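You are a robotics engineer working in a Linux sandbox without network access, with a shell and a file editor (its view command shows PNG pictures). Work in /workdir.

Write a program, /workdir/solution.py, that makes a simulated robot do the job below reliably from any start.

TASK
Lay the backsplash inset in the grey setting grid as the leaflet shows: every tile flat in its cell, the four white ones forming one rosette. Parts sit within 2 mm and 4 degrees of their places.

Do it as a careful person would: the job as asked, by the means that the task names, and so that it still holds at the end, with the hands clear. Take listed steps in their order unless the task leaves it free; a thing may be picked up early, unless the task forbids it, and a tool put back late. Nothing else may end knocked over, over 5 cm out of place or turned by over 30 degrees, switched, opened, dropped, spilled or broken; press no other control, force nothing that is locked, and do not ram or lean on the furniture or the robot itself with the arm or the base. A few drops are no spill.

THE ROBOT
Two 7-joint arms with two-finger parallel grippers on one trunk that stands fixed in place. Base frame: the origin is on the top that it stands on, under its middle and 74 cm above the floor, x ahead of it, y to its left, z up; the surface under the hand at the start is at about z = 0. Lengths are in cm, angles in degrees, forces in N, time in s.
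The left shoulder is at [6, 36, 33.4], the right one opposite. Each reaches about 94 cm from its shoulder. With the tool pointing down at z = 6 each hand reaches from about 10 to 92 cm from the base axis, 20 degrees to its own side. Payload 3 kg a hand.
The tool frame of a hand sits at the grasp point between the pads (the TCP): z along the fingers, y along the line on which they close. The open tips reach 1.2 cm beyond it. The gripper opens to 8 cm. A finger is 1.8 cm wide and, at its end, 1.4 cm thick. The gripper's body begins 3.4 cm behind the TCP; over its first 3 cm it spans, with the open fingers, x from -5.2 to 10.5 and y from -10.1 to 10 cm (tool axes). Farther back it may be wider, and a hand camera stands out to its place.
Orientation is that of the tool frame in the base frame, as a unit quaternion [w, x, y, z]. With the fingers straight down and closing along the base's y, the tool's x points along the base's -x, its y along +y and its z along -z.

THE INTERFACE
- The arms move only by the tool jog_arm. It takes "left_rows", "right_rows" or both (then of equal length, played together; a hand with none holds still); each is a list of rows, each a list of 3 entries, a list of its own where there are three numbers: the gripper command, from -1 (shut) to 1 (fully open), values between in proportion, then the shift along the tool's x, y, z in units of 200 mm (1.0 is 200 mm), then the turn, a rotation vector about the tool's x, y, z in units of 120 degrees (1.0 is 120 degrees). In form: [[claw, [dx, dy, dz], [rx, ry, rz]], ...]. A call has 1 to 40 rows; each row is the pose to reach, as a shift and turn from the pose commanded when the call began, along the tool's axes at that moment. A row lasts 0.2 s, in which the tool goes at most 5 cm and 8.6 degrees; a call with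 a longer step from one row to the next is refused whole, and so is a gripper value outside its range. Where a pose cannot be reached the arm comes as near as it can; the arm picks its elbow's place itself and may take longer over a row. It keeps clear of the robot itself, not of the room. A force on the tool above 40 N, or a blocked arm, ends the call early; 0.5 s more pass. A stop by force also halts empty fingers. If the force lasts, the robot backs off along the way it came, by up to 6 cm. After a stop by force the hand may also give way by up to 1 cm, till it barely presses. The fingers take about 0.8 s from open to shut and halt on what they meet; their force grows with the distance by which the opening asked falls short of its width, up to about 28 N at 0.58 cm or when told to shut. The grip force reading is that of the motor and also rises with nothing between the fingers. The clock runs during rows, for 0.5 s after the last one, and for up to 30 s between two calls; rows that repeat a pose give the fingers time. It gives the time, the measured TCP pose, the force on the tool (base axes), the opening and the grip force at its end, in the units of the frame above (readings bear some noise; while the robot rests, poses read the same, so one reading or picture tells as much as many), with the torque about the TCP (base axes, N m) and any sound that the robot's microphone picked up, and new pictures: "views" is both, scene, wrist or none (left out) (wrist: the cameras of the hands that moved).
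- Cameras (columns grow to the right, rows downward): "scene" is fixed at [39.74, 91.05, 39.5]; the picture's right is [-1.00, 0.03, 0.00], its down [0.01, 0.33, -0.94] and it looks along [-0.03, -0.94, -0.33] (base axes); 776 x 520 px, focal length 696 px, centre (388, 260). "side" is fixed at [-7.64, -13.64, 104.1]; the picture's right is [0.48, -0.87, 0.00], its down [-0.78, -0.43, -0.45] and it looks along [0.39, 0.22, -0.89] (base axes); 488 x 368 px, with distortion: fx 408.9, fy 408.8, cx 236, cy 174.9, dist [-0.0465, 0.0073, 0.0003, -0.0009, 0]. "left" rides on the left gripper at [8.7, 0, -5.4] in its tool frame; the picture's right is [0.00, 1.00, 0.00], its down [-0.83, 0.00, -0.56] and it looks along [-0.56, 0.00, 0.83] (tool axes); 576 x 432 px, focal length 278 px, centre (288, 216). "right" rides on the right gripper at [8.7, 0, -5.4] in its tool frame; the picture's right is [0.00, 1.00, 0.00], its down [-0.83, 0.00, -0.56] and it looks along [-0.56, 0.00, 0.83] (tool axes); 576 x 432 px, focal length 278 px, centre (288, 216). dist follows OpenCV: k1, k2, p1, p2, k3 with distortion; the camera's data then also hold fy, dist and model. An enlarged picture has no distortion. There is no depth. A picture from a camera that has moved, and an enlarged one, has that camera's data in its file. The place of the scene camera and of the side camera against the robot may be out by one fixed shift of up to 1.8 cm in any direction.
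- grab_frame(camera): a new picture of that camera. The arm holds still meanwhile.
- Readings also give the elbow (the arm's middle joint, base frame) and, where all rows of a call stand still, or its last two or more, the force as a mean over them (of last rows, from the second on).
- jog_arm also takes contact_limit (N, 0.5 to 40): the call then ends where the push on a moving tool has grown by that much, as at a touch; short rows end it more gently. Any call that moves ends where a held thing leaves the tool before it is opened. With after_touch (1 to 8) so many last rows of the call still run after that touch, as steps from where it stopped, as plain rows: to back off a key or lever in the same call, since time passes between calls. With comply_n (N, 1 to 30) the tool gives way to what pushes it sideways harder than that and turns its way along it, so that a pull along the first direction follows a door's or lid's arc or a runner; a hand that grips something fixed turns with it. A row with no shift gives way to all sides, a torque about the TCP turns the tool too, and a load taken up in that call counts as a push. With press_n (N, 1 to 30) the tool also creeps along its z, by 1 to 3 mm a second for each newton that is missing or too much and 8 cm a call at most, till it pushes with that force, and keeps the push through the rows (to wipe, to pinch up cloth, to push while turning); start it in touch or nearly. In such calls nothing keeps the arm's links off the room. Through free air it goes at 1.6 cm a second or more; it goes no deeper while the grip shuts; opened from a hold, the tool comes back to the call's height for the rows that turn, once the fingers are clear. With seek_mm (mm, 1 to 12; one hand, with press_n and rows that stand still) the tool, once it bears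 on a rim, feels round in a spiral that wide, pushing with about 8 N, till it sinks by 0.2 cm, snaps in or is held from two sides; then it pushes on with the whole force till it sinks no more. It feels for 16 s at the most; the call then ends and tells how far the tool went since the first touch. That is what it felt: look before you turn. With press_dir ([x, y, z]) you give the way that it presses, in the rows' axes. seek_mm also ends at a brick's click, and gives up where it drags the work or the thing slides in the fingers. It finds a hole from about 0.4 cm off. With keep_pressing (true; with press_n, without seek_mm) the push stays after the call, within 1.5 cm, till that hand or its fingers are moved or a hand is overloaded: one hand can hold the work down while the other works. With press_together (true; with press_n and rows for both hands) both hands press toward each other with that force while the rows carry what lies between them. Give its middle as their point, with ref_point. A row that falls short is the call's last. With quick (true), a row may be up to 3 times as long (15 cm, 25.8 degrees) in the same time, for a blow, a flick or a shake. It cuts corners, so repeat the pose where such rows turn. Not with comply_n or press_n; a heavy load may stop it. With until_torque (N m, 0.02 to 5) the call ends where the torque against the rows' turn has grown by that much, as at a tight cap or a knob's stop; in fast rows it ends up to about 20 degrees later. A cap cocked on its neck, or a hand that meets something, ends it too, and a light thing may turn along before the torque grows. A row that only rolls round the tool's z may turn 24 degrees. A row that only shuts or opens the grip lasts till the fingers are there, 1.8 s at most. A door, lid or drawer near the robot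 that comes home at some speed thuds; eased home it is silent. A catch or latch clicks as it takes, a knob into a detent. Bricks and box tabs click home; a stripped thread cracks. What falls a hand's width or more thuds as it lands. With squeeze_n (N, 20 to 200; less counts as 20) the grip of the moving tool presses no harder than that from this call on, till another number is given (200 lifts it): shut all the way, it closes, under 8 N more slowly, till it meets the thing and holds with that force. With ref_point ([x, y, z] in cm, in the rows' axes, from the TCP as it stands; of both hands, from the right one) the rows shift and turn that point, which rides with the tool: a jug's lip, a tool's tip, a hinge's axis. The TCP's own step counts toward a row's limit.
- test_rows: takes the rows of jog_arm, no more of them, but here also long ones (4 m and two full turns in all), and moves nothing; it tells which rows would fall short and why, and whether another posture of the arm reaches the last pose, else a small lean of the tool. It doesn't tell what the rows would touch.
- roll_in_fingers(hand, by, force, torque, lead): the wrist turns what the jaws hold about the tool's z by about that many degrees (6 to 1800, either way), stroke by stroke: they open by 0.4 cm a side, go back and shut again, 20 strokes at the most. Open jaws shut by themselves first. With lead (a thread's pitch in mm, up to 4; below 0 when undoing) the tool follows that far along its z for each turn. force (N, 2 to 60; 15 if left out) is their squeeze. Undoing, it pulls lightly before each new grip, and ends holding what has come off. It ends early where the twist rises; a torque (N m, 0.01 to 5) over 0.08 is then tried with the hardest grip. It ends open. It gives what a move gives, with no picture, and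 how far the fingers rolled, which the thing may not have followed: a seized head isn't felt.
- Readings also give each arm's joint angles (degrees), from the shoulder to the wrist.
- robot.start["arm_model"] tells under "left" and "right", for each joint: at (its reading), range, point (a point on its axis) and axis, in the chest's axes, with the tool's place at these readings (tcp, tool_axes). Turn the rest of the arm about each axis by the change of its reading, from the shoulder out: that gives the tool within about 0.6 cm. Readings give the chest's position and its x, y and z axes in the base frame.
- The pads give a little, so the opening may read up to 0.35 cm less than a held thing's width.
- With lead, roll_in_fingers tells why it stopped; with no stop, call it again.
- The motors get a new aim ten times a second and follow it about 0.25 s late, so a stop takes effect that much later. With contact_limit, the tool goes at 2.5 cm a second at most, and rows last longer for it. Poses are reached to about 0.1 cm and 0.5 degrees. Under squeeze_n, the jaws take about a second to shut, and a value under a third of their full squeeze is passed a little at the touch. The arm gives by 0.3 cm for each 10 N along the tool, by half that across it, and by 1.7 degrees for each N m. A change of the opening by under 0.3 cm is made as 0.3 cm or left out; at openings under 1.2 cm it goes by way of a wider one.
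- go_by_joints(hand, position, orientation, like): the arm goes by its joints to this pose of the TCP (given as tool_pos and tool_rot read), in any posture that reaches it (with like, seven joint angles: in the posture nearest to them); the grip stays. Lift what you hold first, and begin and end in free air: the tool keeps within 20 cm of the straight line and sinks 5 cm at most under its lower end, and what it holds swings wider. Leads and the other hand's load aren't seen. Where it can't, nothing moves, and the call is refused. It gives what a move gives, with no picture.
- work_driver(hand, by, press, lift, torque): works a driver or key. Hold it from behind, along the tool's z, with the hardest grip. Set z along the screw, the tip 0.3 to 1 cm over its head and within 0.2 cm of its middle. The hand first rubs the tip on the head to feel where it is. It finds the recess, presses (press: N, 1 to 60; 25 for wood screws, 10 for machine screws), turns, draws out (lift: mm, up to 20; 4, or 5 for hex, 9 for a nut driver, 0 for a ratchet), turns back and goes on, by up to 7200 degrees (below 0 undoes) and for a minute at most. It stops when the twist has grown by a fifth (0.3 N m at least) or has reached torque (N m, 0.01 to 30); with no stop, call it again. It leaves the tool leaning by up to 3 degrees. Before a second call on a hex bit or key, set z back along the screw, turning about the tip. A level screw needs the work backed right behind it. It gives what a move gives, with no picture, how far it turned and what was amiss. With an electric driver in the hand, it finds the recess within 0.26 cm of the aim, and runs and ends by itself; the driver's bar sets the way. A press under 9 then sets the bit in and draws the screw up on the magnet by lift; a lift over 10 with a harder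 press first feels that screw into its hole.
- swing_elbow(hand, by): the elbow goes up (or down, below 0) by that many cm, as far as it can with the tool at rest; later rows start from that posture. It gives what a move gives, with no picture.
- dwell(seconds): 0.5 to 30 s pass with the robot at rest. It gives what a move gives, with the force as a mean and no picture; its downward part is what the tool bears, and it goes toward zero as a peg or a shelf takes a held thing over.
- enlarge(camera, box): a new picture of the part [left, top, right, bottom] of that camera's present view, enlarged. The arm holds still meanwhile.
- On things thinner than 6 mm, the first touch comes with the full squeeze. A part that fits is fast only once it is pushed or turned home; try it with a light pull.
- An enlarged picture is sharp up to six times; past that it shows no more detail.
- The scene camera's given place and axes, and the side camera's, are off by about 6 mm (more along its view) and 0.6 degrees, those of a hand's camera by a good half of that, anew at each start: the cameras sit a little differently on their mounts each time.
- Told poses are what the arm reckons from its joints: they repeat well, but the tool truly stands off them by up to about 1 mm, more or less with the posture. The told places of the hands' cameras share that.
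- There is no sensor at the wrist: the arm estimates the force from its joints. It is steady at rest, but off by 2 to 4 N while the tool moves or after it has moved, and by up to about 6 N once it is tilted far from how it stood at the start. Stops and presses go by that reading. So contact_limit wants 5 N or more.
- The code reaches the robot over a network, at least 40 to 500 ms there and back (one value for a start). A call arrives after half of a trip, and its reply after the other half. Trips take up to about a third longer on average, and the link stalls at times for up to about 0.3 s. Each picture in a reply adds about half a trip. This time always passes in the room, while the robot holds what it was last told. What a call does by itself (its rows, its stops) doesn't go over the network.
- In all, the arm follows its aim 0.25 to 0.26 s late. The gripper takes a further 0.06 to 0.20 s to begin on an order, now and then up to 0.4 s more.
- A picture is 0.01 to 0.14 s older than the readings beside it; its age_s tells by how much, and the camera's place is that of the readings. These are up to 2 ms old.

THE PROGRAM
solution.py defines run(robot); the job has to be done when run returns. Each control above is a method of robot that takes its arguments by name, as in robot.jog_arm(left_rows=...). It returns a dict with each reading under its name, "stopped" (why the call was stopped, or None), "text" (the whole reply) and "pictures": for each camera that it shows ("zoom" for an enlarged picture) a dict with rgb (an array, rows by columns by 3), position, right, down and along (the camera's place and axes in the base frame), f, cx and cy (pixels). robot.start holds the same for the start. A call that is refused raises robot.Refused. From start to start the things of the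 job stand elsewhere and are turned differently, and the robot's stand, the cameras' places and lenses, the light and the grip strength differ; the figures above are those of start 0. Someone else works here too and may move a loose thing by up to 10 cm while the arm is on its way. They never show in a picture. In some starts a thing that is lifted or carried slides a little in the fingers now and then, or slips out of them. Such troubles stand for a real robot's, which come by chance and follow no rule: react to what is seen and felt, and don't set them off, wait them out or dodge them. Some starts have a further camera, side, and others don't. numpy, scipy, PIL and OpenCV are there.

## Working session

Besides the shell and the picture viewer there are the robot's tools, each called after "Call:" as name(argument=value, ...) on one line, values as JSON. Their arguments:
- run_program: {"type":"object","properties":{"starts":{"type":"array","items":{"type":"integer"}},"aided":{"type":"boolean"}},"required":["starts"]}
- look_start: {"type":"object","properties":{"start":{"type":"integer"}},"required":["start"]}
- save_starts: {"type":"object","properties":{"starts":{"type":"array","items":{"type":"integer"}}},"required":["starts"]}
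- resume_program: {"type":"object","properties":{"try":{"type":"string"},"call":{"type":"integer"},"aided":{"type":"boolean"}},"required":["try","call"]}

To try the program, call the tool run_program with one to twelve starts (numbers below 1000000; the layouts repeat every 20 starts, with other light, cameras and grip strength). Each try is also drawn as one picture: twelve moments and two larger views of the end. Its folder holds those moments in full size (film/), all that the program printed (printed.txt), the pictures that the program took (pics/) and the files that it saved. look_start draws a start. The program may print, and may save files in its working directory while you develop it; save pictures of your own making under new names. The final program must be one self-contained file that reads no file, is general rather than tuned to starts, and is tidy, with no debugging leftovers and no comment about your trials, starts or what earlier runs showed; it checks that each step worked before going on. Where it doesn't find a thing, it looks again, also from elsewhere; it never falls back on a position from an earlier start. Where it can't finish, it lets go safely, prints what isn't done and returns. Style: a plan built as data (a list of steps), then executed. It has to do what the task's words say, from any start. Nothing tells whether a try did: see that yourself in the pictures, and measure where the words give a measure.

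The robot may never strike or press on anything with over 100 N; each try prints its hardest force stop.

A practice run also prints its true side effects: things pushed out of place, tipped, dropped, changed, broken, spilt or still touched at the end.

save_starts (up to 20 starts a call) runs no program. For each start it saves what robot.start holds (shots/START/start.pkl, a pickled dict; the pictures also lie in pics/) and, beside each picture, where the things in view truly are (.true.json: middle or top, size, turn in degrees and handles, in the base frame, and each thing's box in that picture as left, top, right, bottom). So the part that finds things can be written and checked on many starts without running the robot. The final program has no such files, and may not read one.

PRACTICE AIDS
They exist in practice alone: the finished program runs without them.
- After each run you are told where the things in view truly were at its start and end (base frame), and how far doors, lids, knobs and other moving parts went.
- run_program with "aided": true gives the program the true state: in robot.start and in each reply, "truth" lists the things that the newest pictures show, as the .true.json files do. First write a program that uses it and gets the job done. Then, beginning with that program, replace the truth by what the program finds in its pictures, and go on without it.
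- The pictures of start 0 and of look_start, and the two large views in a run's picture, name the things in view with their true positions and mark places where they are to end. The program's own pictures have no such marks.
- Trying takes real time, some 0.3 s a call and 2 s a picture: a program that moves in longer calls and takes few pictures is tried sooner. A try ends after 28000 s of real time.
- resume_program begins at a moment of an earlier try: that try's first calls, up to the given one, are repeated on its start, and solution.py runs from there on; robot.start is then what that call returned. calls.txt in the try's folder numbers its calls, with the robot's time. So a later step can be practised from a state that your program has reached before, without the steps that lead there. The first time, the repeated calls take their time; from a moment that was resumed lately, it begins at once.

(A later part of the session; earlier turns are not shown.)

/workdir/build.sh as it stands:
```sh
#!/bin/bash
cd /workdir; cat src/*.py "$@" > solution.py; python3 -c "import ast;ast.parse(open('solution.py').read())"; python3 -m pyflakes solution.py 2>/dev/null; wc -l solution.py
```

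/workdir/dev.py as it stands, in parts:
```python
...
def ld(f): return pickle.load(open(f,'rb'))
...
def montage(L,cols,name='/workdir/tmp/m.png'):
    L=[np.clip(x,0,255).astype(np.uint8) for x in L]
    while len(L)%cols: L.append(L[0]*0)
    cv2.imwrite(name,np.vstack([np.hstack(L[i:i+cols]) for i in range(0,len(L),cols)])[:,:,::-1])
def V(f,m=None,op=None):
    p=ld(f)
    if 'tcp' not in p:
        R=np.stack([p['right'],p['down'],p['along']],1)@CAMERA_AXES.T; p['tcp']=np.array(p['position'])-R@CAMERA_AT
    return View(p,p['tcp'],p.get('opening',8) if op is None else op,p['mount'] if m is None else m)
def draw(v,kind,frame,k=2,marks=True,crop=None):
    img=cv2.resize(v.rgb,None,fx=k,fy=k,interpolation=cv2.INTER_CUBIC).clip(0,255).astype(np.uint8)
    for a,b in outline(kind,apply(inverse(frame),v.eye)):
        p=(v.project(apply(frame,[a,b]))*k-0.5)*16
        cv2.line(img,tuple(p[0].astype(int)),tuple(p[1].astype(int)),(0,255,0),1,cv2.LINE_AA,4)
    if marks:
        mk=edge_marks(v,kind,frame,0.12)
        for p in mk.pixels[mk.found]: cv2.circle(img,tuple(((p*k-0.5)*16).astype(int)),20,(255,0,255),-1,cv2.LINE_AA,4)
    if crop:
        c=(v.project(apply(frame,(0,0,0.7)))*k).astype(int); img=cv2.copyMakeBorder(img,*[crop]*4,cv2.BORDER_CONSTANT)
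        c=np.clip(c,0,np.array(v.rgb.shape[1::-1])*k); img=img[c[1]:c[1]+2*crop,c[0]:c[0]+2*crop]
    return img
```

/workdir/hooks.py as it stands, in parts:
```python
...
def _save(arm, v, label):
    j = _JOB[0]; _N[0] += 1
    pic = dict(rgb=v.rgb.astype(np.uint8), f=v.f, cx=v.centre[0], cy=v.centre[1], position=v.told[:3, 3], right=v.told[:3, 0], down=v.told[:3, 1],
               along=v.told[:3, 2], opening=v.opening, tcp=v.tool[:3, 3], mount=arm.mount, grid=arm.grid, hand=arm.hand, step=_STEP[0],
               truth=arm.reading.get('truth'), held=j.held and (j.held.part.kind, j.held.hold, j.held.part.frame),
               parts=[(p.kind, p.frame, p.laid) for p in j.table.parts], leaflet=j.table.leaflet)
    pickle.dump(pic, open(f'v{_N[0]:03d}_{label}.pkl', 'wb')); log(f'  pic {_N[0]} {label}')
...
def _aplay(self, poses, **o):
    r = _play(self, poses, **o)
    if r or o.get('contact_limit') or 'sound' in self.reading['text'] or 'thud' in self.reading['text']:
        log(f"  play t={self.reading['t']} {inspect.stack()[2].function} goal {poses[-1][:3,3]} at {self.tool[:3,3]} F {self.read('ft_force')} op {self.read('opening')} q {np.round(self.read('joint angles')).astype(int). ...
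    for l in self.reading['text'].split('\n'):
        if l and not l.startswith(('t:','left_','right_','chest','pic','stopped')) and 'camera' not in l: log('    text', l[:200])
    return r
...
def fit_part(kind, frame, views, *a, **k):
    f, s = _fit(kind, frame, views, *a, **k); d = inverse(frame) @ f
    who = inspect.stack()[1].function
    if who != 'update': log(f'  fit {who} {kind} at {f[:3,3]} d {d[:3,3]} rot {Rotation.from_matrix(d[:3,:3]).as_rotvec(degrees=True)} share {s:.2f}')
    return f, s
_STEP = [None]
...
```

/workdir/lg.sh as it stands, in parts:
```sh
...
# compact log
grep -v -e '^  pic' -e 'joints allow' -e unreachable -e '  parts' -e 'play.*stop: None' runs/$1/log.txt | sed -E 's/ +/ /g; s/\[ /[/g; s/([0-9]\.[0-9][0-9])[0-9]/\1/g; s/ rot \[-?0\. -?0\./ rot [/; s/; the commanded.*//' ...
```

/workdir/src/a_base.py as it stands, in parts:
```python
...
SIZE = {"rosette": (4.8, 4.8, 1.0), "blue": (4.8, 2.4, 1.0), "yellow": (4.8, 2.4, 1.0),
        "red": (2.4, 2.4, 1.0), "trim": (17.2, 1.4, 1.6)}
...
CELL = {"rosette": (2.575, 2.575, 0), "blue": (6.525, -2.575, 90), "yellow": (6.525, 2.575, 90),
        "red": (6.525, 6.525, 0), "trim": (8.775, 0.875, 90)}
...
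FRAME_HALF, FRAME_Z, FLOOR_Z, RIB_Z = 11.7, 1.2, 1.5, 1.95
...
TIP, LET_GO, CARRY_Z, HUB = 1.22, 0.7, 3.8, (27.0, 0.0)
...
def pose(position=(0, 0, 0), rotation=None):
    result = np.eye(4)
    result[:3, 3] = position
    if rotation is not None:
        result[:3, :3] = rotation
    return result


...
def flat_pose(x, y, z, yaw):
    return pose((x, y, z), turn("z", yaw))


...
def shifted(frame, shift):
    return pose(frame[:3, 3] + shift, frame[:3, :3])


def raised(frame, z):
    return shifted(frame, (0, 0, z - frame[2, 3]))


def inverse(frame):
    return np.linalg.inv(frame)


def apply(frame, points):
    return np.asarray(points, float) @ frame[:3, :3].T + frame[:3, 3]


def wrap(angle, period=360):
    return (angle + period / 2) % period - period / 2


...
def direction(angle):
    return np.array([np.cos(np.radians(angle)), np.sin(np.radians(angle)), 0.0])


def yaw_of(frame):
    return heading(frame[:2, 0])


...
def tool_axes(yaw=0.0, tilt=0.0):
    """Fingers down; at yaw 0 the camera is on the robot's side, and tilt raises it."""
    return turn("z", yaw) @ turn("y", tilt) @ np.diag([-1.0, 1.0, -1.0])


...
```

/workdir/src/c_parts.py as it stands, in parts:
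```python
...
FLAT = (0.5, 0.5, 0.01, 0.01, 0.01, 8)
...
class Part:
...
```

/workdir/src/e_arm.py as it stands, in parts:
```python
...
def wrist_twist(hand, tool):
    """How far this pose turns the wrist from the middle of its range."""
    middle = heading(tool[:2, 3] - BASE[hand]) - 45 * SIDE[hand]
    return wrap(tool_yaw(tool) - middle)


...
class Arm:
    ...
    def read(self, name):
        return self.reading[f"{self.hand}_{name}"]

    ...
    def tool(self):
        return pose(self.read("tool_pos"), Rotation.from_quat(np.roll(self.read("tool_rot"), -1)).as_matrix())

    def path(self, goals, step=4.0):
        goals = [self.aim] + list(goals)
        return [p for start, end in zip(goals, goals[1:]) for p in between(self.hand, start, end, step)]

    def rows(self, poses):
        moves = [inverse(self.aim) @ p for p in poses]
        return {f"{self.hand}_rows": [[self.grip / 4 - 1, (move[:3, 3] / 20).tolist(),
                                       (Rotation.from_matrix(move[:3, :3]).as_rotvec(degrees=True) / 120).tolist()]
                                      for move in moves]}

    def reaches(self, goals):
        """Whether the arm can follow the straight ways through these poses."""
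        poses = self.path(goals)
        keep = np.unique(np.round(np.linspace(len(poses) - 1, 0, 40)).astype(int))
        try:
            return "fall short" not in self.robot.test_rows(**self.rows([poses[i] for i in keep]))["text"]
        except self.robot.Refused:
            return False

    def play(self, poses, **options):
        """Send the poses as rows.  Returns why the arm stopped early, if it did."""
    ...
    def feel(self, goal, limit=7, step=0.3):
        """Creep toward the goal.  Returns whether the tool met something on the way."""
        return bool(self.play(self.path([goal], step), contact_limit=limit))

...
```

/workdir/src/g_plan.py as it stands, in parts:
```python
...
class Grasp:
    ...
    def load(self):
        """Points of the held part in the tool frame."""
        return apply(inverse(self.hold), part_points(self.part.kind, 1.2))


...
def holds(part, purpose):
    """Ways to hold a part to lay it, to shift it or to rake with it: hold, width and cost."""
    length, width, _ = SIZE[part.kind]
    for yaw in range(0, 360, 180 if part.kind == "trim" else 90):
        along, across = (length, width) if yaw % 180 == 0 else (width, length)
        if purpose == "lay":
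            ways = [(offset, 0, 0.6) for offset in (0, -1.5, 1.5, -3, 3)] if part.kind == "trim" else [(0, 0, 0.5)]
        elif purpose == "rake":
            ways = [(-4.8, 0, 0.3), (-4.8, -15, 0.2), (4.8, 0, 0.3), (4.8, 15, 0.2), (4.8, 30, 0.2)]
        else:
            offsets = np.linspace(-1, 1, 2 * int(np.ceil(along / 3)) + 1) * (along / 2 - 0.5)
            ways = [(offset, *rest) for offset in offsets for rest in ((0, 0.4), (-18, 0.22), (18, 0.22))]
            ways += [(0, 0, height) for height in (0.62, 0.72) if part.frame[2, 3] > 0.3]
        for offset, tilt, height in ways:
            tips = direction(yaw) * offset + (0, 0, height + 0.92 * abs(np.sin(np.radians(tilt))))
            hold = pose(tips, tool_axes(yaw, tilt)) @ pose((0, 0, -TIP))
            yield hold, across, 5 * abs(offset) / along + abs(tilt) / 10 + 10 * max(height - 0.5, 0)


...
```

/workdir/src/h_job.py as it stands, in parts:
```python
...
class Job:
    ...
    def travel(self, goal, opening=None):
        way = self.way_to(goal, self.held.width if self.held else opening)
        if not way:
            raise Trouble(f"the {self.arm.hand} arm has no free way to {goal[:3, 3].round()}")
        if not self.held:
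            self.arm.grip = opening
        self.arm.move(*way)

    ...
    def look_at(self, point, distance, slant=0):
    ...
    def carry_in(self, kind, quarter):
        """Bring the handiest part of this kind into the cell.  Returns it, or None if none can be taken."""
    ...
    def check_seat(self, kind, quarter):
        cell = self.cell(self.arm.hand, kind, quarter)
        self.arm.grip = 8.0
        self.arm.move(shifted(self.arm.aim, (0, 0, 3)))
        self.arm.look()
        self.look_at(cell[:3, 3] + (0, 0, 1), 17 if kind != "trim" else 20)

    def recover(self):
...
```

View /workdir/tmp/m.png

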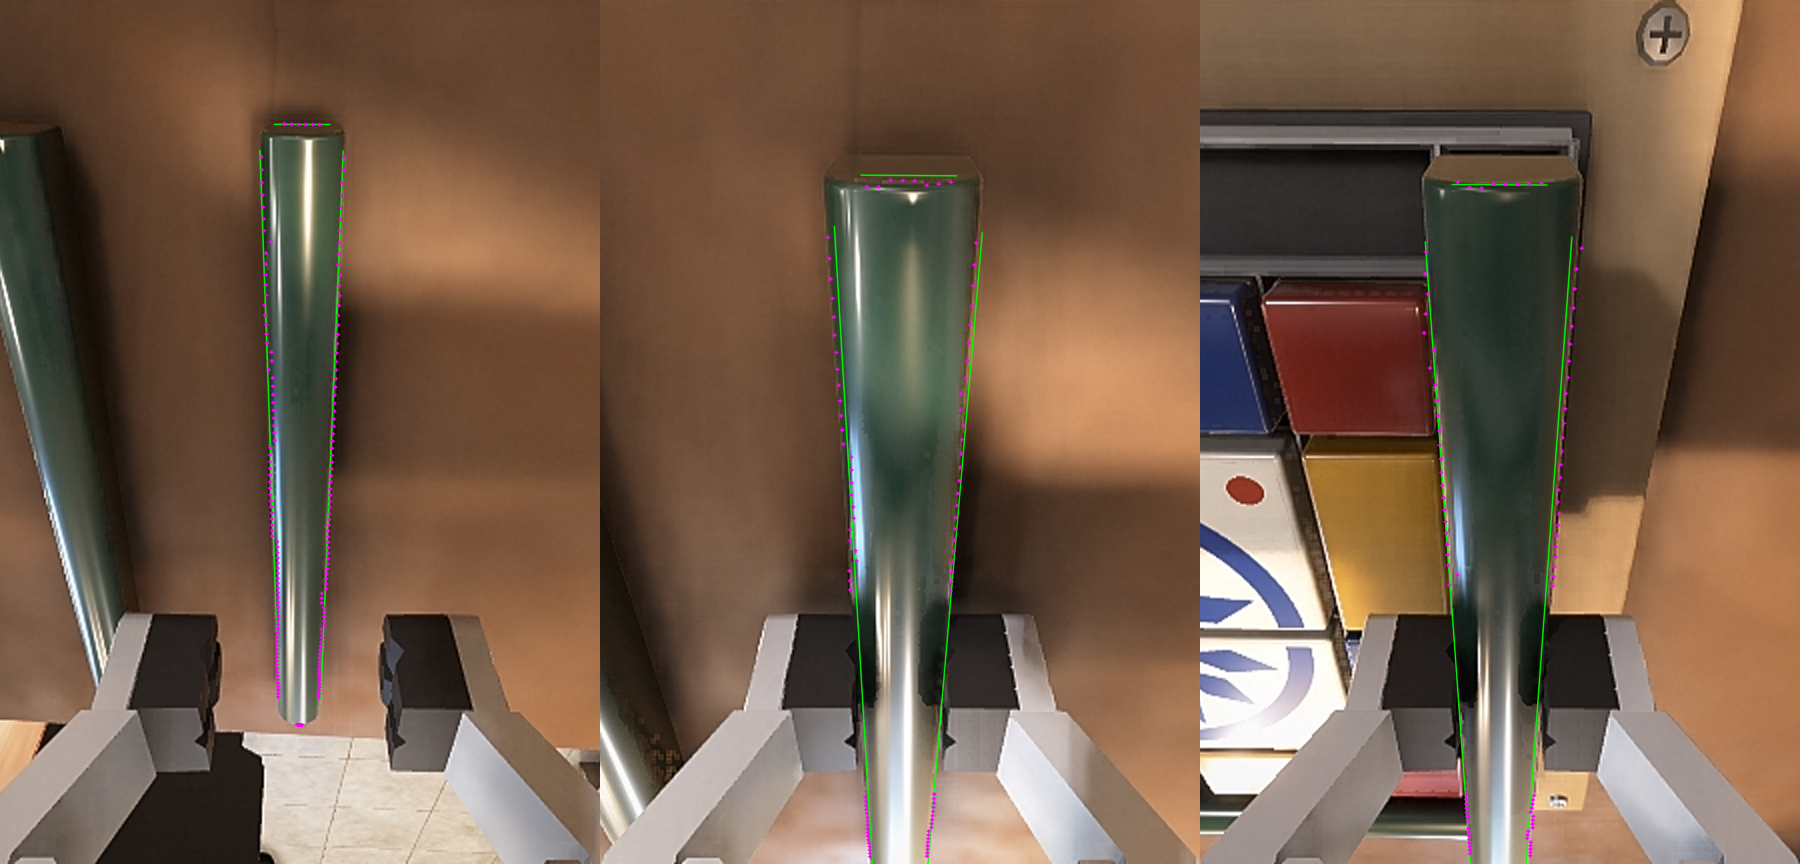

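```bash
cd /workdir && cat > t_slide.py <<'E'
exec(open('dev.py').read())
for run in sys.argv[1:]:
  fs=sorted(glob.glob(f'runs/{run}/v*.pkl'))
  for a,b in zip(fs,fs[1:]):
    if 'check_hold' in b and 'pick' in a:
        p=ld(b); kind,hold,_=p['held']; out=f'{b[-19:-15]} {kind[:3]} '
        for f in (a,b):
            v=V(f); fr=v.tool@inverse(hold); ax=np.abs(hold[:2,0])>0.5
            for sp in (np.r_[np.where(ax,0.3,0.01),0.01,0.01,0.01,0.01],np.r_[np.where(ax,0.3,0.01),0.3,np.where(ax,0.01,6),0.01]):
                g,s=fit_part(kind,fr,[v],sp,(0.3,0.15,0.08)); d=inverse(fr)@g; r=Rotation.from_matrix(d[:3,:3]).as_rotvec(degrees=True)
                out+='[%5.2f %5.2f %5.1f %.2f] '%(d[:2,3]@hold[:2,0],d[2,3],r[:2]@hold[:2,1],s)
            out+='| '
        print(out)
E
python3 t_slide.py 018_start1 018_start3; python3 - <<'E'
exec(open('dev.py').read())
fs=sorted(glob.glob('runs/018_start1/v*check_seat.pkl'))[1::2]
L=[]
for f in fs[4:]:
    p=ld(f); kind,q=p['step']; x,y,yaw=CELL[kind]
    cell=p['grid']@flat_pose(0,0,0,90*q)@flat_pose(x,y,FLOOR_Z,yaw)
    L.append(draw(V(f),kind,cell,4 if kind!='trim' else 1.6,crop=220))
montage(L,4)
E
```

```text
v019 ros [ 0.00  0.00  -0.0 1.00] [ 0.09  0.06   0.3 1.00] | [ 0.00  0.00  -0.0 1.00] [ 0.09  0.05   0.3 1.00] | 
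v024 ros [ 0.00  0.00  -0.0 1.00] [ 0.04  0.03   0.0 1.00] | [ 0.00  0.00  -0.0 1.00] [ 0.04  0.03  -0.1 1.00] | 
v029 ros [-0.00 -0.00   0.0 1.00] [ 0.00 -0.00   0.1 1.00] | [ 0.00 -0.00   0.0 1.00] [-0.00 -0.01   0.4 1.00] | 
v039 ros [-0.00 -0.00   0.0 0.95] [ 0.04  0.03   0.3 1.00] | [ 0.00 -0.00   0.0 0.97] [ 0.04  0.03   0.4 0.92] | 
v046 ros [ 0.01  0.00  -0.0 0.96] [ 0.07  0.02  -0.1 0.96] | [ 0.01  0.00  -0.0 0.96] [ 0.06  0.02  -0.2 0.96] | 
v049 ros [ 0.00  0.00  -0.0 0.93] [ 0.01  0.01   0.0 0.93] | [ 0.00  0.00  -0.0 0.95] [ 0.01  0.00  -0.0 0.95] | 
v054 blu [-0.00 -0.00   0.0 1.00] [-0.01 -0.02   1.0 1.00] | [-0.00 -0.00   0.0 1.00] [-0.00 -0.02   1.0 1.00] | 
v059 blu [-0.00 -0.00   0.0 1.00] [-0.00 -0.02   0.8 1.00] | [-0.00 -0.00   0.0 0.95] [-0.00 -0.03   1.2 0.95] | 
v064 blu [-0.00 -0.00   0.0 1.00] [-0.01 -0.02   1.1 1.00] | [-0.02  0.00  -0.0 1.00] [-0.01  0.01  -0.1 1.00] | 
v069 blu [-0.00 -0.00   0.0 1.00] [ 0.01  0.00   0.2 1.00] | [ 0.00 -0.00   0.0 1.00] [-0.04 -0.05   0.2 1.00] | 
v074 yel [ 0.00  0.00  -0.0 1.00] [-0.00  0.01  -0.4 1.00] | [ 0.00 -0.00  -0.0 1.00] [-0.04 -0.03  -0.3 1.00] | 
v079 yel [ 0.00  0.00  -0.0 1.00] [ 0.01  0.02  -0.4 1.00] | [ 0.01 -0.00  -0.0 0.83] [-0.04 -0.01  -0.8 0.83] | 
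v083 yel [ 0.00  0.00  -0.0 1.00] [ 0.00  0.01  -0.3 1.00] | [ 0.01 -0.00   0.0 1.00] [-0.06  0.02  -1.9 0.78] | 
v087 yel [ 0.00  0.00   0.0 1.00] [ 0.08  0.06   0.5 1.00] | [ 0.00 -0.00  -0.0 1.00] [-0.08 -0.06  -0.5 1.00] | 
v092 yel [-0.00 -0.00   0.0 1.00] [-0.00 -0.03   1.5 1.00] | [ 0.00 -0.00   0.0 0.98] [-0.00 -0.01   0.6 0.98] | 
v097 yel [ 0.00  0.00  -0.0 0.88] [ 0.00  0.01  -0.5 0.90] | [ 0.01 -0.00   0.0 1.00] [ 0.00 -0.00   0.0 1.00] | 
v100 yel [ 0.00  0.00  -0.0 1.00] [ 0.00  0.02  -1.1 1.00] | [ 0.02 -0.00   0.0 1.00] [ 0.01 -0.02   0.4 1.00] | 
v105 red [-0.00 -0.00   0.0 1.00] [-0.00 -0.02   1.0 1.00] | [-0.00 -0.00   0.0 1.00] [-0.01 -0.01   0.6 1.00] | 
v110 red [ 0.00  0.00  -0.0 1.00] [ 0.01  0.01  -0.6 1.00] | [ 0.00  0.00  -0.0 1.00] [ 0.01  0.02  -0.8 1.00] | 
v115 red [-0.00  0.00  -0.0 1.00] [ 0.00  0.02  -1.0 1.00] | [ 0.00  0.00  -0.0 1.00] [ 0.00  0.03  -1.3 1.00] | 
v118 red [ 0.00  0.00  -0.0 1.00] [ 0.01  0.02  -0.9 1.00] | [ 0.00  0.00  -0.0 1.00] [ 0.01  0.03  -1.1 1.00] | 
v123 red [-0.01  0.00  -0.0 1.00] [ 0.00  0.02  -1.0 1.00] | [-0.00  0.00  -0.0 0.94] [ 0.00  0.02  -1.0 0.94] | 
v126 red [-0.00  0.00  -0.0 1.00] [ 0.00  0.03  -1.1 1.00] | [ 0.01 -0.00   0.0 1.00] [ 0.00 -0.00   0.1 0.94] | 
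v131 tri [ 0.00  0.00   0.0 0.73] [ 0.00  0.05   0.0 0.94] | [-0.00  0.00   0.0 0.64] [ 0.01  0.28  -1.2 0.88] | 
v139 tri [ 0.00  0.00  -0.0 0.82] [ 0.00  0.03   0.1 0.87] | [ 0.00  0.00  -0.0 0.75] [ 0.00  0.07  -0.4 0.85] | 
v144 tri [-0.00  0.00  -0.0 0.55] [-0.04 -0.03  -1.0 0.64] | [ 0.01  0.00   0.0 0.61] [ 0.03  0.04   0.5 0.60] | 
v149 tri [-0.03  0.00   0.0 0.59] [-0.01  0.05   0.4 0.70] | [-0.04  0.00   0.0 0.78] [-0.02  0.04   0.4 0.85] | 
v019 ros [-0.00 -0.00   0.0 1.00] [-0.02 -0.01   0.3 1.00] | [-0.01 -0.00   0.0 0.97] [-0.02 -0.01   0.2 0.97] | 
v024 ros [ 0.00  0.00   0.0 0.95] [ 0.01  0.01   0.1 0.95] | [ 0.01 -0.00   0.0 1.00] [-0.00 -0.01   0.2 1.00] | 
v052 ros [-0.00 -0.00   0.0 0.89] [-0.00 -0.00   0.3 0.89] | [-0.00 -0.00   0.0 0.91] [-0.03 -0.02   0.3 0.91] | Traceback (most recent call last):
  File "<stdin>", line 7, in <module>
  File "<string>", line 26, in draw
TypeError: slice indices must be integers or None or have an __index__ method
```

```bash
cd /workdir && sed -i 's/c=np.clip(c,0,np.array(v.rgb.shape\[1::-1\])\*k); img/c=np.clip(c,0,np.array(v.rgb.shape[1::-1])*k).astype(int); img/' dev.py && python3 - <<'E'
exec(open('dev.py').read())
fs=sorted(glob.glob('runs/018_start1/v*check_seat.pkl'))[1::2]
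L=[]
for f in [fs[i] for i in (5,7,8,11,12,14,17,18)]:
    p=ld(f); kind,q=p['step']; x,y,yaw=CELL[kind]
    cell=p['grid']@flat_pose(0,0,0,90*q)@flat_pose(x,y,FLOOR_Z,yaw)
    L.append(draw(V(f),kind,cell,4 if kind!='trim' else 1.6,crop=220))
montage(L,4)
E
```

```text
(no output)
```

View /workdir/tmp/m.png

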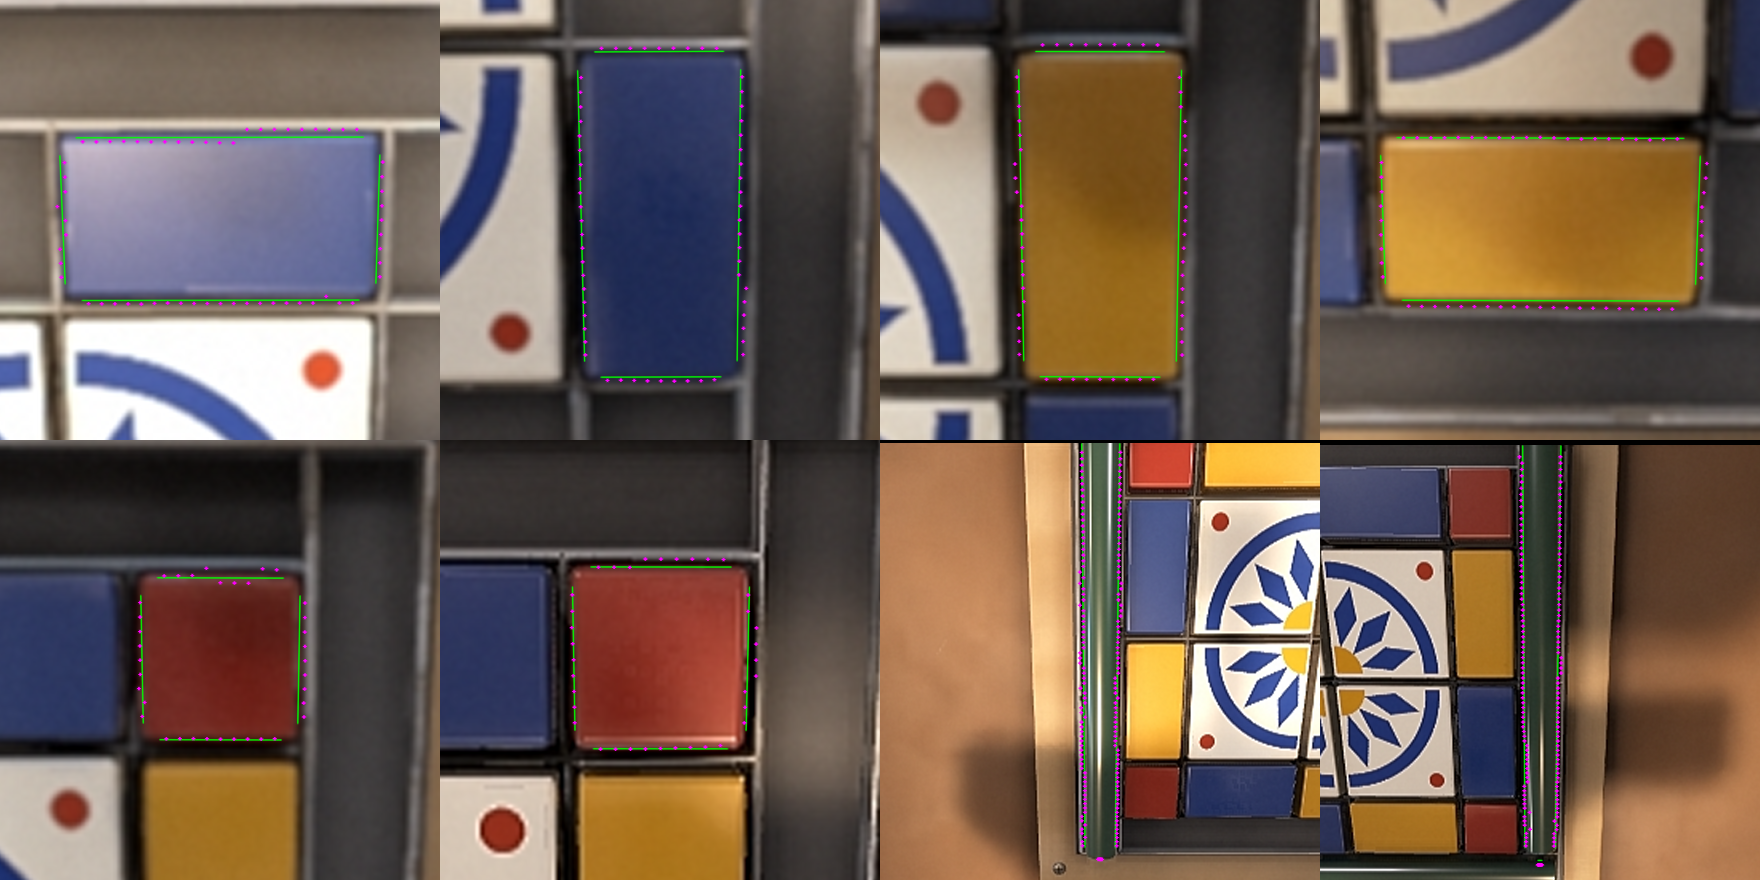

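```bash
cd /workdir && python3 - <<'E'
s=open('src/e_arm.py').read()
a=s.index('    def rows('); b=s.index('    def reaches(')
s=s[:a]+'''    def rows(self, poses):
        rows, last = [], np.zeros(3)
        for move in [inverse(self.aim) @ p for p in poses]:
            short = Rotation.from_matrix(move[:3, :3]).as_rotvec(degrees=True)
            long = short * (1 - 360 / max(np.linalg.norm(short), 1e-9))
            last = long if np.linalg.norm(last) > 90 and long @ last > 0 else short
            rows.append([self.grip / 4 - 1, (move[:3, 3] / 20).tolist(), (last / 120).tolist()])
        return {f"{self.hand}_rows": rows}

'''+s[b:]
open('src/e_arm.py','w').write(s)
s=open('src/g_plan.py').read()
s=s.replace('''[(offset, 0, 0.6) for offset in (0, -1.5, 1.5, -3, 3)] if part.kind == "trim" else [(0, 0, 0.5)]''','''[(0, 0, 0.6 if part.kind == "trim" else 0.5)]''')
open('src/g_plan.py','w').write(s)
s=open('hooks.py').read()
s=s.replace("step=_STEP[0],","step=_STEP[0], t=arm.reading['t'], arms={h: (a.mount, a.grid) for h, a in j.arms.items()},")
s=s.replace("and 'camera' not in l:","and 'camera' not in l and 'joints allow' not in l:")
s=s.replace("if r or o.get('contact_limit') or","if r or o.get('contact_limit') or o.get('press_n') or")
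open('hooks.py','w').write(s)
E
cat > mkstate.py <<'E'
# mkstate.py run picno -> tmp/state.py ; prints the call number
import sys,glob,pickle,numpy as np
run,n=sys.argv[1],int(sys.argv[2])
fs=sorted(glob.glob(f'runs/{run}/v*.pkl')); P=[pickle.load(open(f,'rb')) for f in fs]
p=P[n-1]; arms=p.get('arms') or {q['hand']:(q['mount'],q['grid']) for q in P[:n] if q['grid'] is not None}
if len(arms)<2: arms={q['hand']:(q['mount'],q['grid']) for q in P if q['grid'] is not None}
A=lambda x:f'np.array({np.round(x,6).tolist()})'
s='''
def _restore(robot):
    robot.start = robot.dwell(seconds=0.5); job = Job(robot)
'''
for h,(m,g) in arms.items(): s+=f"    job.arms['{h}'].mount, job.arms['{h}'].grid = {A(m)}, {A(g)}\n"
s+=f"    job.arm = job.arms['{p['hand']}']; job.table.grid = job.arm.grid; job.table.leaflet = {A(p['leaflet'])}\n"
for k,f,l in p['parts']: s+=f"    job.table.parts.append(Part('{k}', {A(f)}, {l}))\n"
s+="    return job\n"
open('tmp/state.py','w').write(s)
print(fs[n-1],p['step'],p.get('t'))
if 't' in p: print([l for l in open(f'runs/{run}/calls.txt') if abs(float(l.split()[1])-p['t'])<0.35])
E
grep -n -B3 'lay yellow 0' runs/018_start1/log.txt | cut -c1-100; grep -B1 -A1 'pic 7[01] ' runs/018_start1/log.txt | cut -c1-80; awk '$2>470 && $2<500' runs/018_start1/calls.txt | tr '\n' ';'
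```

```text
474-    text left joints allow a turn about the tool's z of: [150.0, -180.0]
475-    text left joints allow a turn about the tool's z of: [150.0, -180.0]
476-  pic 71 check_seat
477:502s lay yellow 0
    text left joints allow a turn about the tool's z of: [130.0, -240.0]
  pic 70 check_seat
    text left joints allow a turn about the tool's z of: [150.0, -180.0]
    text left joints allow a turn about the tool's z of: [150.0, -180.0]
  pic 71 check_seat
502s lay yellow 0
368 470.8 s jog_arm;369 471.8 s jog_arm;370 472.2 s test_rows;371 472.5 s test_rows;372 477.5 s jog_arm;373 478.4 s jog_arm;374 479.8 s jog_arm;375 482.1 s jog_arm;376 483.9 s jog_arm;377 484.8 s jog_arm;378 486.1 s jog_arm;379 486.4 s test_rows;380 488.6 s jog_arm;381 489.5 s jog_arm;382 490.6 s jog_arm;383 491.9 s jog_arm;384 493.2 s jog_arm;385 494.8 s jog_arm;386 496.0 s jog_arm;387 497.4 s jog_arm;388 498.4 s jog_arm;389 498.7 s test_rows;
```

```bash
cd /workdir && awk '$2>=498 && $2<506' runs/018_start1/calls.txt | tr '\n' ';'; python3 mkstate.py 018_start1 71; cat > exp3.py <<'E'

def run(robot):
    job = _restore(robot); T = job.table
    def truth(kind, cell):
        return [(np.round(apply(inverse(cell), t['centre'])[:2], 2).tolist(), round(wrap(t['yaw']-yaw_of(cell), 90)), t['foot_top_z']) for t in job.arm.reading.get('truth', [])
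                if t['name'][:3] == kind[:3].replace('tri', 'gre') and np.linalg.norm(np.array(t['centre'][:2])-cell[:2, 3]) < 2.5]
    put = Job.put
    for kind, q, off in (('yellow', 0, (0, 0.17, 0)), ('yellow', 1, (0.3, -0.25, 0)), ('yellow', 2, (0, 0, 7)), ('yellow', 3, (0.1, 0.55, 0)),
                         ('red', 0, (0.2, 0, 0)), ('red', 1, (-0.3, 0.3, 8)), ('red', 2, (0, 0, 0)), ('trim', 1, (0.3, 0, 0)), ('trim', 2, (0, 0.25, 0)), ('trim', 3, (0, -0.3, 1))):
        _STEP[0] = (kind, q)
        Job.put = lambda self, frame: put(self, frame @ flat_pose(off[0], off[1], 0.1, off[2]))
        for _ in range(3):
            try:
                part = job.carry_in(kind, q); break
            except Trouble as e:
                print(e); Job.put, keep = put, Job.put; job.recover(); Job.put = keep
        if not part: print('none', kind); continue
        arm = job.arm; cell = job.cell(arm.hand, kind, q); part.frame, part.laid = cell, True
        print(kind, q, off)
        for again in range(2):
            v = job.look_at(cell[:3, 3] + (0, 0, 1), 17 if kind != 'trim' else 20)
            f, s = fit_part(kind, cell, [v], FLAT, (0.7, 0.4, 0.2, 0.12), 0.6); d = inverse(cell) @ f
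            print('  seen', d[:2, 3], round(yaw_of(d), 1), round(s, 2), 'truth', truth(kind, cell))
            if again: break
            yaw = min((yaw_of(cell) + k for k in range(0, 360, 90 if kind != 'trim' else 180)), key=lambda y: abs(wrist_twist(arm.hand, pose(cell[:3, 3], tool_axes(y)))))
            top = FLOOR_Z + SIZE[kind][2] + TIP
            hold = inverse(cell) @ pose((*cell[:2, 3], top), tool_axes(yaw))
            job.travel(shifted(f @ hold, (0, 0, 1.3)), 0)
            t0 = arm.reading['t']
            r = arm.feel(shifted(f @ hold, (0, 0, -0.5)), 6, 0.15)
            print('  feel', r, round(arm.tool[2, 3] - top, 2), arm.read('ft_force'), arm.reading['stopped'], round(arm.reading['t'] - t0, 1))
            t0 = arm.reading['t']; a0 = arm.tool
            arm.play([arm.aim] * 5, press_n=6)
            print('  press', round(arm.tool[2, 3] - top, 2), arm.read('ft_force'), round(arm.reading['t'] - t0, 1), [l for l in arm.reading['text'].split('\n') if not l.startswith(('t:', 'left', 'right', 'chest'))])
            arm.aim = raised(arm.aim, arm.tool[2, 3]); t0 = arm.reading['t']
            goal = raised(cell @ hold, arm.aim[2, 3])
            ring = [shifted(goal, 0.25 * direction(a)) for a in range(0, 405, 45)]
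            arm.play(arm.path([goal], 0.15) + ring + [goal] * 3, press_n=6)
            print('  drag', arm.tool[:3, 3] - (*cell[:2, 3], top), arm.read('ft_force'), round(arm.reading['t'] - t0, 1), [l for l in arm.reading['text'].split('\n') if not l.startswith(('t:', 'left', 'right', 'chest'))])
            arm.aim = raised(arm.aim, arm.tool[2, 3]); z = arm.aim[2, 3]
            arm.play([shifted(arm.aim, (0, 0, 2))]); print('  up', round(arm.tool[2, 3] - z, 2)); arm.aim = arm.tool
E
./build.sh hooks.py tmp/state.py exp3.py
```

```text
388 498.4 s jog_arm;389 498.7 s test_rows;390 500.5 s jog_arm;391 501.5 s jog_arm;392 501.9 s test_rows;393 502.1 s test_rows;394 504.7 s jog_arm;395 505.6 s jog_arm;runs/018_start1/v071_check_seat.pkl ('blue', 3) None
1450 solution.py
```

Call:
resume_program(try="018_start1", call=391, aided=true)

```text
start 1: the program ran to its end; ended at 1223 s after 451 calls; force stops 2, the hardest at 40 N; side effects: none; picture: runs/019_start1/film.png
truly, at the start (base frame, cm): rosette tile middle [14.5, 10.9, 0.5], turned 26.0 degrees; blue border tile middle [13.7, -3.8, 0.5], turned -30.0 degrees; yellow border tile middle [24.4, -19.3, 0.5], turned -3.0 degrees; red corner tile middle [21.7, 35.7, 0.5], turned -114.0 degrees; green pencil trim middle [43.1, 29.5, 0.8], turned -86.0 degrees; rosette tile middle [21.2, 28.4, 0.5], turned -59.0 degrees; blue border tile middle [16.2, -19.0, 0.5], turned 4.0 degrees; yellow border tile middle [22.3, -27.2, 0.5], turned -13.0 degrees; red corner tile middle [28.0, 38.0, 0.5], turned -90.0 degrees; green pencil trim middle [48.5, 29.9, 0.8], turned -89.0 degrees; rosette tile middle [32.8, 20.5, 0.5], turned 179.0 degrees; blue border tile middle [21.0, -12.6, 0.5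], turned -6.0 degrees; yellow border tile middle [30.3, -14.4, 0.5], turned 18.0 degrees; red corner tile middle [32.0, 38.2, 0.5], turned -95.0 degrees; green pencil trim middle [40.6, -19.8, 0.8], turned -78.0 degrees; rosette tile middle [31.6, 29.5, 0.5], turned -93.0 degrees
truly, at the end (base frame, cm): rosette tile middle [31.6, 1.2, 2.0], turned -90.0 degrees; blue border tile middle [31.6, -2.7, 2.0], turned 1.0 degrees; yellow border tile middle [31.6, 10.4, 2.0], turned -180.0 degrees; red corner tile middle [21.7, 35.7, 0.5], turned -114.0 degrees; green pencil trim middle [25.4, 2.9, 2.3], turned -90.0 degrees; rosette tile middle [36.8, 1.2, 2.0], turned 0.0 degrees; blue border tile middle [27.7, 6.4, 2.0], turned -90.0 degrees; yellow border tile middle [36.8, -2.7, 2.0], turned 0.0 degrees; red corner tile middle [27.7, 10.3, 2.0], turned 180.0 degrees; green pencil trim middle [41.4, 14.5, 3.3], turned -120.0 degrees; rosette tile middle [31.6, 6.4, 2.0], turned -180.0 degrees; blue border tile middle [36.8, 10.4, 2.0], turned 0.0 degrees; yellow border tile middle [40.7, 6.4, 2.0], turned 90.0 degrees; red corner tile middle [32.0, 38.2, 0.5], turned -95.0 degrees; green pencil trim middle [35.8, -13.0, 1.9], turned -79.0 degrees; rosette tile middle [36.7, 6.4, 2.0], turned 90.0 degrees
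.011 -0.129] 0.3 1.0 truth [([-0.0, -0.24], 1, [1.5, 3.0])]
  feel True 0.48 [1.3, -1.6, -0.7] stopped in row 8 (right hand): the force on the tool changed by as much as was asked; the commanded pose now lies on the row's line, as far along as the tool got 2.3
  press 0.46 [-0.3, -4.7, 6.6] 1.7 ['stops so far: 1, the hardest at 40 N']
  drag [-0.026  0.046  0.02 ] [1.0, -4.8, 7.3] 3.6 ['stops so far: 1, the hardest at 40 N']
  up 1.76
  seen [-0.038  0.085] 0.2 0.44 truth [([-0.1, -0.04], 0, [1.5, 2.5])]
none red
trim 1 (0.3, 0, 0)
  seen [0.463 0.133] 1.6 0.85 truth []
  feel True 0.29 [3.1, -1.4, 1.0] stopped in row 8 (right hand): the force on the tool changed by as much as was asked; the commanded pose now lies on the row's line, as far along as the tool got 2.5
  press 0.28 [2.4, -3.2, 6.2] 1.7 ['stops so far: 1, the hardest at 40 N']
  drag [ 0.047 -0.02   0.04 ] [1.1, -0.8, 4.9] 4.0 ['stops so far: 1, the hardest at 40 N']
  up 1.68
  seen [-0.122  0.116] 1.8 0.74 truth []
the right arm stopped: stopped in row 6 (right hand): the held thing left the tool; the commanded pose is now the measured one
trim 2 (0, 0.25, 0)
  seen [-0.237 -0.073] 0.0 0.68 truth [([-0.15, -0.04], 0, [1.5, 3.5])]
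  feel True 0.26 [-1.3, -1.3, 1.0] stopped in row 8 (left hand): the force on the tool changed by as much as was asked; the commanded pose now lies on the row's line, as far along as the tool got 2.4
  press 0.24 [-2.5, 0.0, 8.3] 1.8 ['stops so far: 1, the hardest at 40 N']
  drag [-0.006 -0.169  0.01 ] [-1.3, -0.8, -0.1] 2.8 ['stops so far: 2, the hardest at 40 N', 'stopped in row 11 (left hand): the force on the tool passed its limit at 40 N (the readings are from after the stop); the commanded pose is now the measured one']
  up 1.99
  seen [-0.022 -0.077] 0.1 0.79 truth [([0.05, -0.04], 0, [1.5, 3.1])]
the left arm fell short of its aim
the right arm fell short of its aim
the left arm stopped: stopped in row 9 (left hand): the held thing left the tool; the commanded pose is now the measured one
trim 3 (0, -0.3, 1)
  seen [-0.279  0.195] 0.2 0.5 truth []
  feel True 0.67 [2.1, 0.0, 0.6] stopped in row 6 (right hand): the force on the tool changed by as much as was asked; the commanded pose now lies on the row's line, as far along as the tool got 2.1
  press 0.56 [2.2, 1.4, 5.2] 1.7 ['stops so far: 2, the hardest at 40 N']
  drag [ 0.166 -0.073  0.44 ] [4.3, -0.8, 5.0] 4.0 ['stops so far: 2, the hardest at 40 N']
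  up 1.76
  seen [ 0.346 -0.005] 0.5 0.59 truth []
```

```bash
cd /workdir; sed -E 's/stopped in row [0-9]+ \((left|right) hand\): the force on the tool changed.*got//; s/\[.stops so far[^]]*N.\]//; s/; the commanded pose.*//' runs/019_start1/printed.txt | head -45; grep -e 'limit at' -e 'left the tool' -e TROUBLE -e ' put ' -e ' pick [lr]' runs/019_start1/log.txt | grep -v '^ *text' | sed -E 's/ +/ /g; s/; the commanded.*//' | cut -c1-230 | tail -42
```

```text
yellow 0 (0, 0.17, 0)
  seen [ 0.071 -0.045] 1.0 0.5 truth [([0.01, 0.04], 1, [1.5, 2.5])]
  feel True 0.01 [0.0, -0.7, 1.9]  2.8
  press 0.0 [-1.2, 0.9, 7.7] 1.8 []
  drag [ 0.202 -0.01   0.   ] [1.8, -0.9, 6.1] 3.3 []
  up 1.79
  seen [0.088 0.013] 1.1 0.39 truth [([0.01, 0.04], 0, [1.5, 2.5])]
yellow 1 (0.3, -0.25, 0)
  seen [0.316 0.052] 0.2 0.61 truth [([0.24, -0.15], 0, [1.5, 3.4])]
  feel True 0.36 [-0.5, -1.3, 1.8]  2.5
  press 0.36 [-0.7, -0.7, 5.6] 1.7 []
  drag [ 0.03  -0.096  0.01 ] [0.3, -2.3, 5.6] 3.6 []
  up 1.92
  seen [ 0.043 -0.1  ] 0.2 0.5 truth [([0.04, -0.05], 0, [1.5, 2.5])]
yellow 2 (0, 0, 7)
  seen [-0.043  0.021] 1.6 0.5 truth []
  feel True 0.01 [-1.2, -0.6, 0.3]  2.9
  press 0.0 [-1.9, 0.5, 7.8] 1.8 []
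  drag [ 0.075 -0.068  0.01 ] [0.1, -3.2, 3.9] 3.5 []
  up 1.86
  seen [-0.03   0.007] -0.2 0.5 truth []
yellow 3 (0.1, 0.55, 0)
  seen [ 0.07  -0.214] -0.8 0.5 truth [([-0.08, -0.29], -1, [1.5, 3.0])]
  feel True 0.45 [-0.3, -1.2, 1.0]  2.5
  press 0.44 [-1.7, -0.3, 6.1] 1.7 []
  drag [ 0.027 -0.023  0.02 ] [-0.7, -1.2, 6.0] 3.8 []
  up 1.8
  seen [ 0.029 -0.071] -0.1 0.67 truth [([0.02, 0.01], 0, [1.5, 2.5])]
red 0 (0.2, 0, 0)
  seen [0.061 0.12 ] 0.1 0.5 truth []
  feel True 0.04 [0.6, -0.9, 0.9]  2.8
  press 0.01 [-0.3, 0.0, 4.2] 1.8 []
  drag [-0.02 -0.19  0.02] [0.2, -0.9, 1.6] 2.7 ['stops so far: 1, the hardest at 40 N', 'stopped in row 10 (left hand): the force on the tool passed its limit at 40 N (the readings are from after the stop)
  up 1.98
  seen [-0.017  0.112] -0.3 0.5 truth []
red 1 (-0.3, 0.3, 8)
  seen [-0.011 -0.129] 0.3 1.0 truth [([-0.0, -0.24], 1, [1.5, 3.0])]
  feel True 0.48 [1.3, -1.6, -0.7]  2.3
  press 0.46 [-0.3, -4.7, 6.6] 1.7 
  drag [-0.026  0.046  0.02 ] [1.0, -4.8, 7.3] 3.6 
  up 1.76
  seen [-0.038  0.085] 0.2 0.44 truth [([-0.1, -0.04], 0, [1.5, 2.5])]
none red
trim 1 (0.3, 0, 0)
  seen [0.463 0.133] 1.6 0.85 truth []
503s pick left yellow [ 30.273 -14.433 -0.001] yaw -162 hold [0. 0. 1.72] tilt 0 w 2.4 op 3.7
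514s put [40.568 6.391 2.216] yaw 90.0 tilt 0.0
544s pick left yellow [ 24.332 -19.293 -0. ] yaw 177 hold [0. 0. 1.72] tilt 0 w 2.4 op 3.7
558s put [31.34 10.596 2.216] yaw 180.0 tilt 0.0
593s pick left yellow [ 31.267 -21.565 -0. ] yaw -102 hold [0. 0. 1.72] tilt 0 w 4.8 op 6.1
605s put [27.685 1.248 2.216] yaw 97.0 tilt 0.0
638s pick left yellow [ 22.31 -27.182 -0.002] yaw 167 hold [0. 0. 1.72] tilt 0 w 2.4 op 3.7
652s put [36.682 -3.257 2.216] yaw 180.0 tilt 0.0
684s pick left red [38.426 21.65 -0. ] yaw -98 hold [0. 0. 1.72] tilt 0 w 2.4 op 3.7
 fit pick red at [38.498 21.581 -0. ] d [-0.059 -0.08 -0. ] rot [ 0. -0. -0.367] share 0.89
696s put [40.74 10.54 2.216] yaw 90.0 tilt 0.0
 play t=719.5 <module> goal [40.74 10.34 3.73] at [40.72 10.15 3.74] F [0.2, -0.9, 1.6] op 0.0 q [-12, 28, 40, 144, -53, 22, -15] stop: stopped in row 10 (left hand): the force on the tool passed its limit at 40 N (the readings ar
735s pick right red [27.957 38.088 -0. ] yaw -179 hold [0. 0. 1.72] tilt 0 w 2.4 op 3.7
 fit pick red at [27.91 38.019 0. ] d [-0.047 -0.068 0. ] rot [ 0. 0. -0.697] share 1.00
752s put [27.955 10.704 2.216] yaw -81.9 tilt 0.0
782s pick right trim [ 46.768 -23.776 0.004] yaw 82 hold [0. 0. 1.82] tilt 0 w 1.4 op 2.7
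796s put [33.003 12.66 2.119] yaw -179.9 tilt 0.0
828s pick right trim [ 40.583 -19.761 -0.005] yaw 102 hold [0. 0. 1.82] tilt 0 w 1.4 op 2.7
842s put [25.165 3. 2.119] yaw 90.1 tilt 0.0
 play t=844.3 travel goal [25.17 2.964 5.625] at [31.38 -6.26 5.59] F [2.4, -0.6, 0.0] op 0.0 q [25, 14, 19, 156, -23, 12, -29] stop: stopped in row 6 (right hand): the held thing left the tool
 TROUBLE in put: the right arm stopped: stopped in row 6 (right hand): the held thing left the tool
897s pick left trim [43.06 29.614 -0.002] yaw -86 hold [0. 0. 1.82] tilt 0 w 1.4 op 2.7
914s put [25.186 2.949 2.119] yaw 90.0 tilt 0.0
 play t=938.8 <module> goal [25.436 2.949 4.56 ] at [25.43 2.78 4.33] F [-1.3, -0.8, -0.1] op 0.0 q [-72, -21, 142, 153, 52, 16, -68] stop: stopped in row 11 (left hand): the force on the tool passed its limit at 40 N (the reading
943s pick left trim [48.522 30.025 -0.002] yaw -89 hold [0. 0. 1.82] tilt 0 w 1.4 op 2.7
957s put [35.081 -5.256 2.119] yaw 1.0 tilt 0.0
 TROUBLE in put: the left arm fell short of its aim
967s put [45. 30. 0.1] yaw 90.0 tilt 0.0
1031s pick right trim [44.969 30.213 -0.004] yaw 90 hold [0. 0. 1.82] tilt 0 w 1.4 op 2.7
1050s put [35.074 -4.587 2.119] yaw -178.9 tilt 0.0
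 TROUBLE in put: the right arm fell short of its aim
1058s put [44.981 30.352 0.1 ] yaw 89.8 tilt 0.0
1120s pick left trim [44.984 30.218 -0.003] yaw -90 hold [0. 0. 1.82] tilt 0 w 1.4 op 2.7
1138s put [35.081 -5.256 2.119] yaw 1.0 tilt 0.0
 play t=1140.3 travel goal [35.109 -5.246 5.622] at [39.84 11.12 5.87] F [-0.8, -0.8, 0.6] op 0.0 q [-100, -20, 144, 149, 38, 18, -129] stop: stopped in row 9 (left hand): the held thing left the tool
 TROUBLE in put: the left arm stopped: stopped in row 9 (left hand): the held thing left the tool
```

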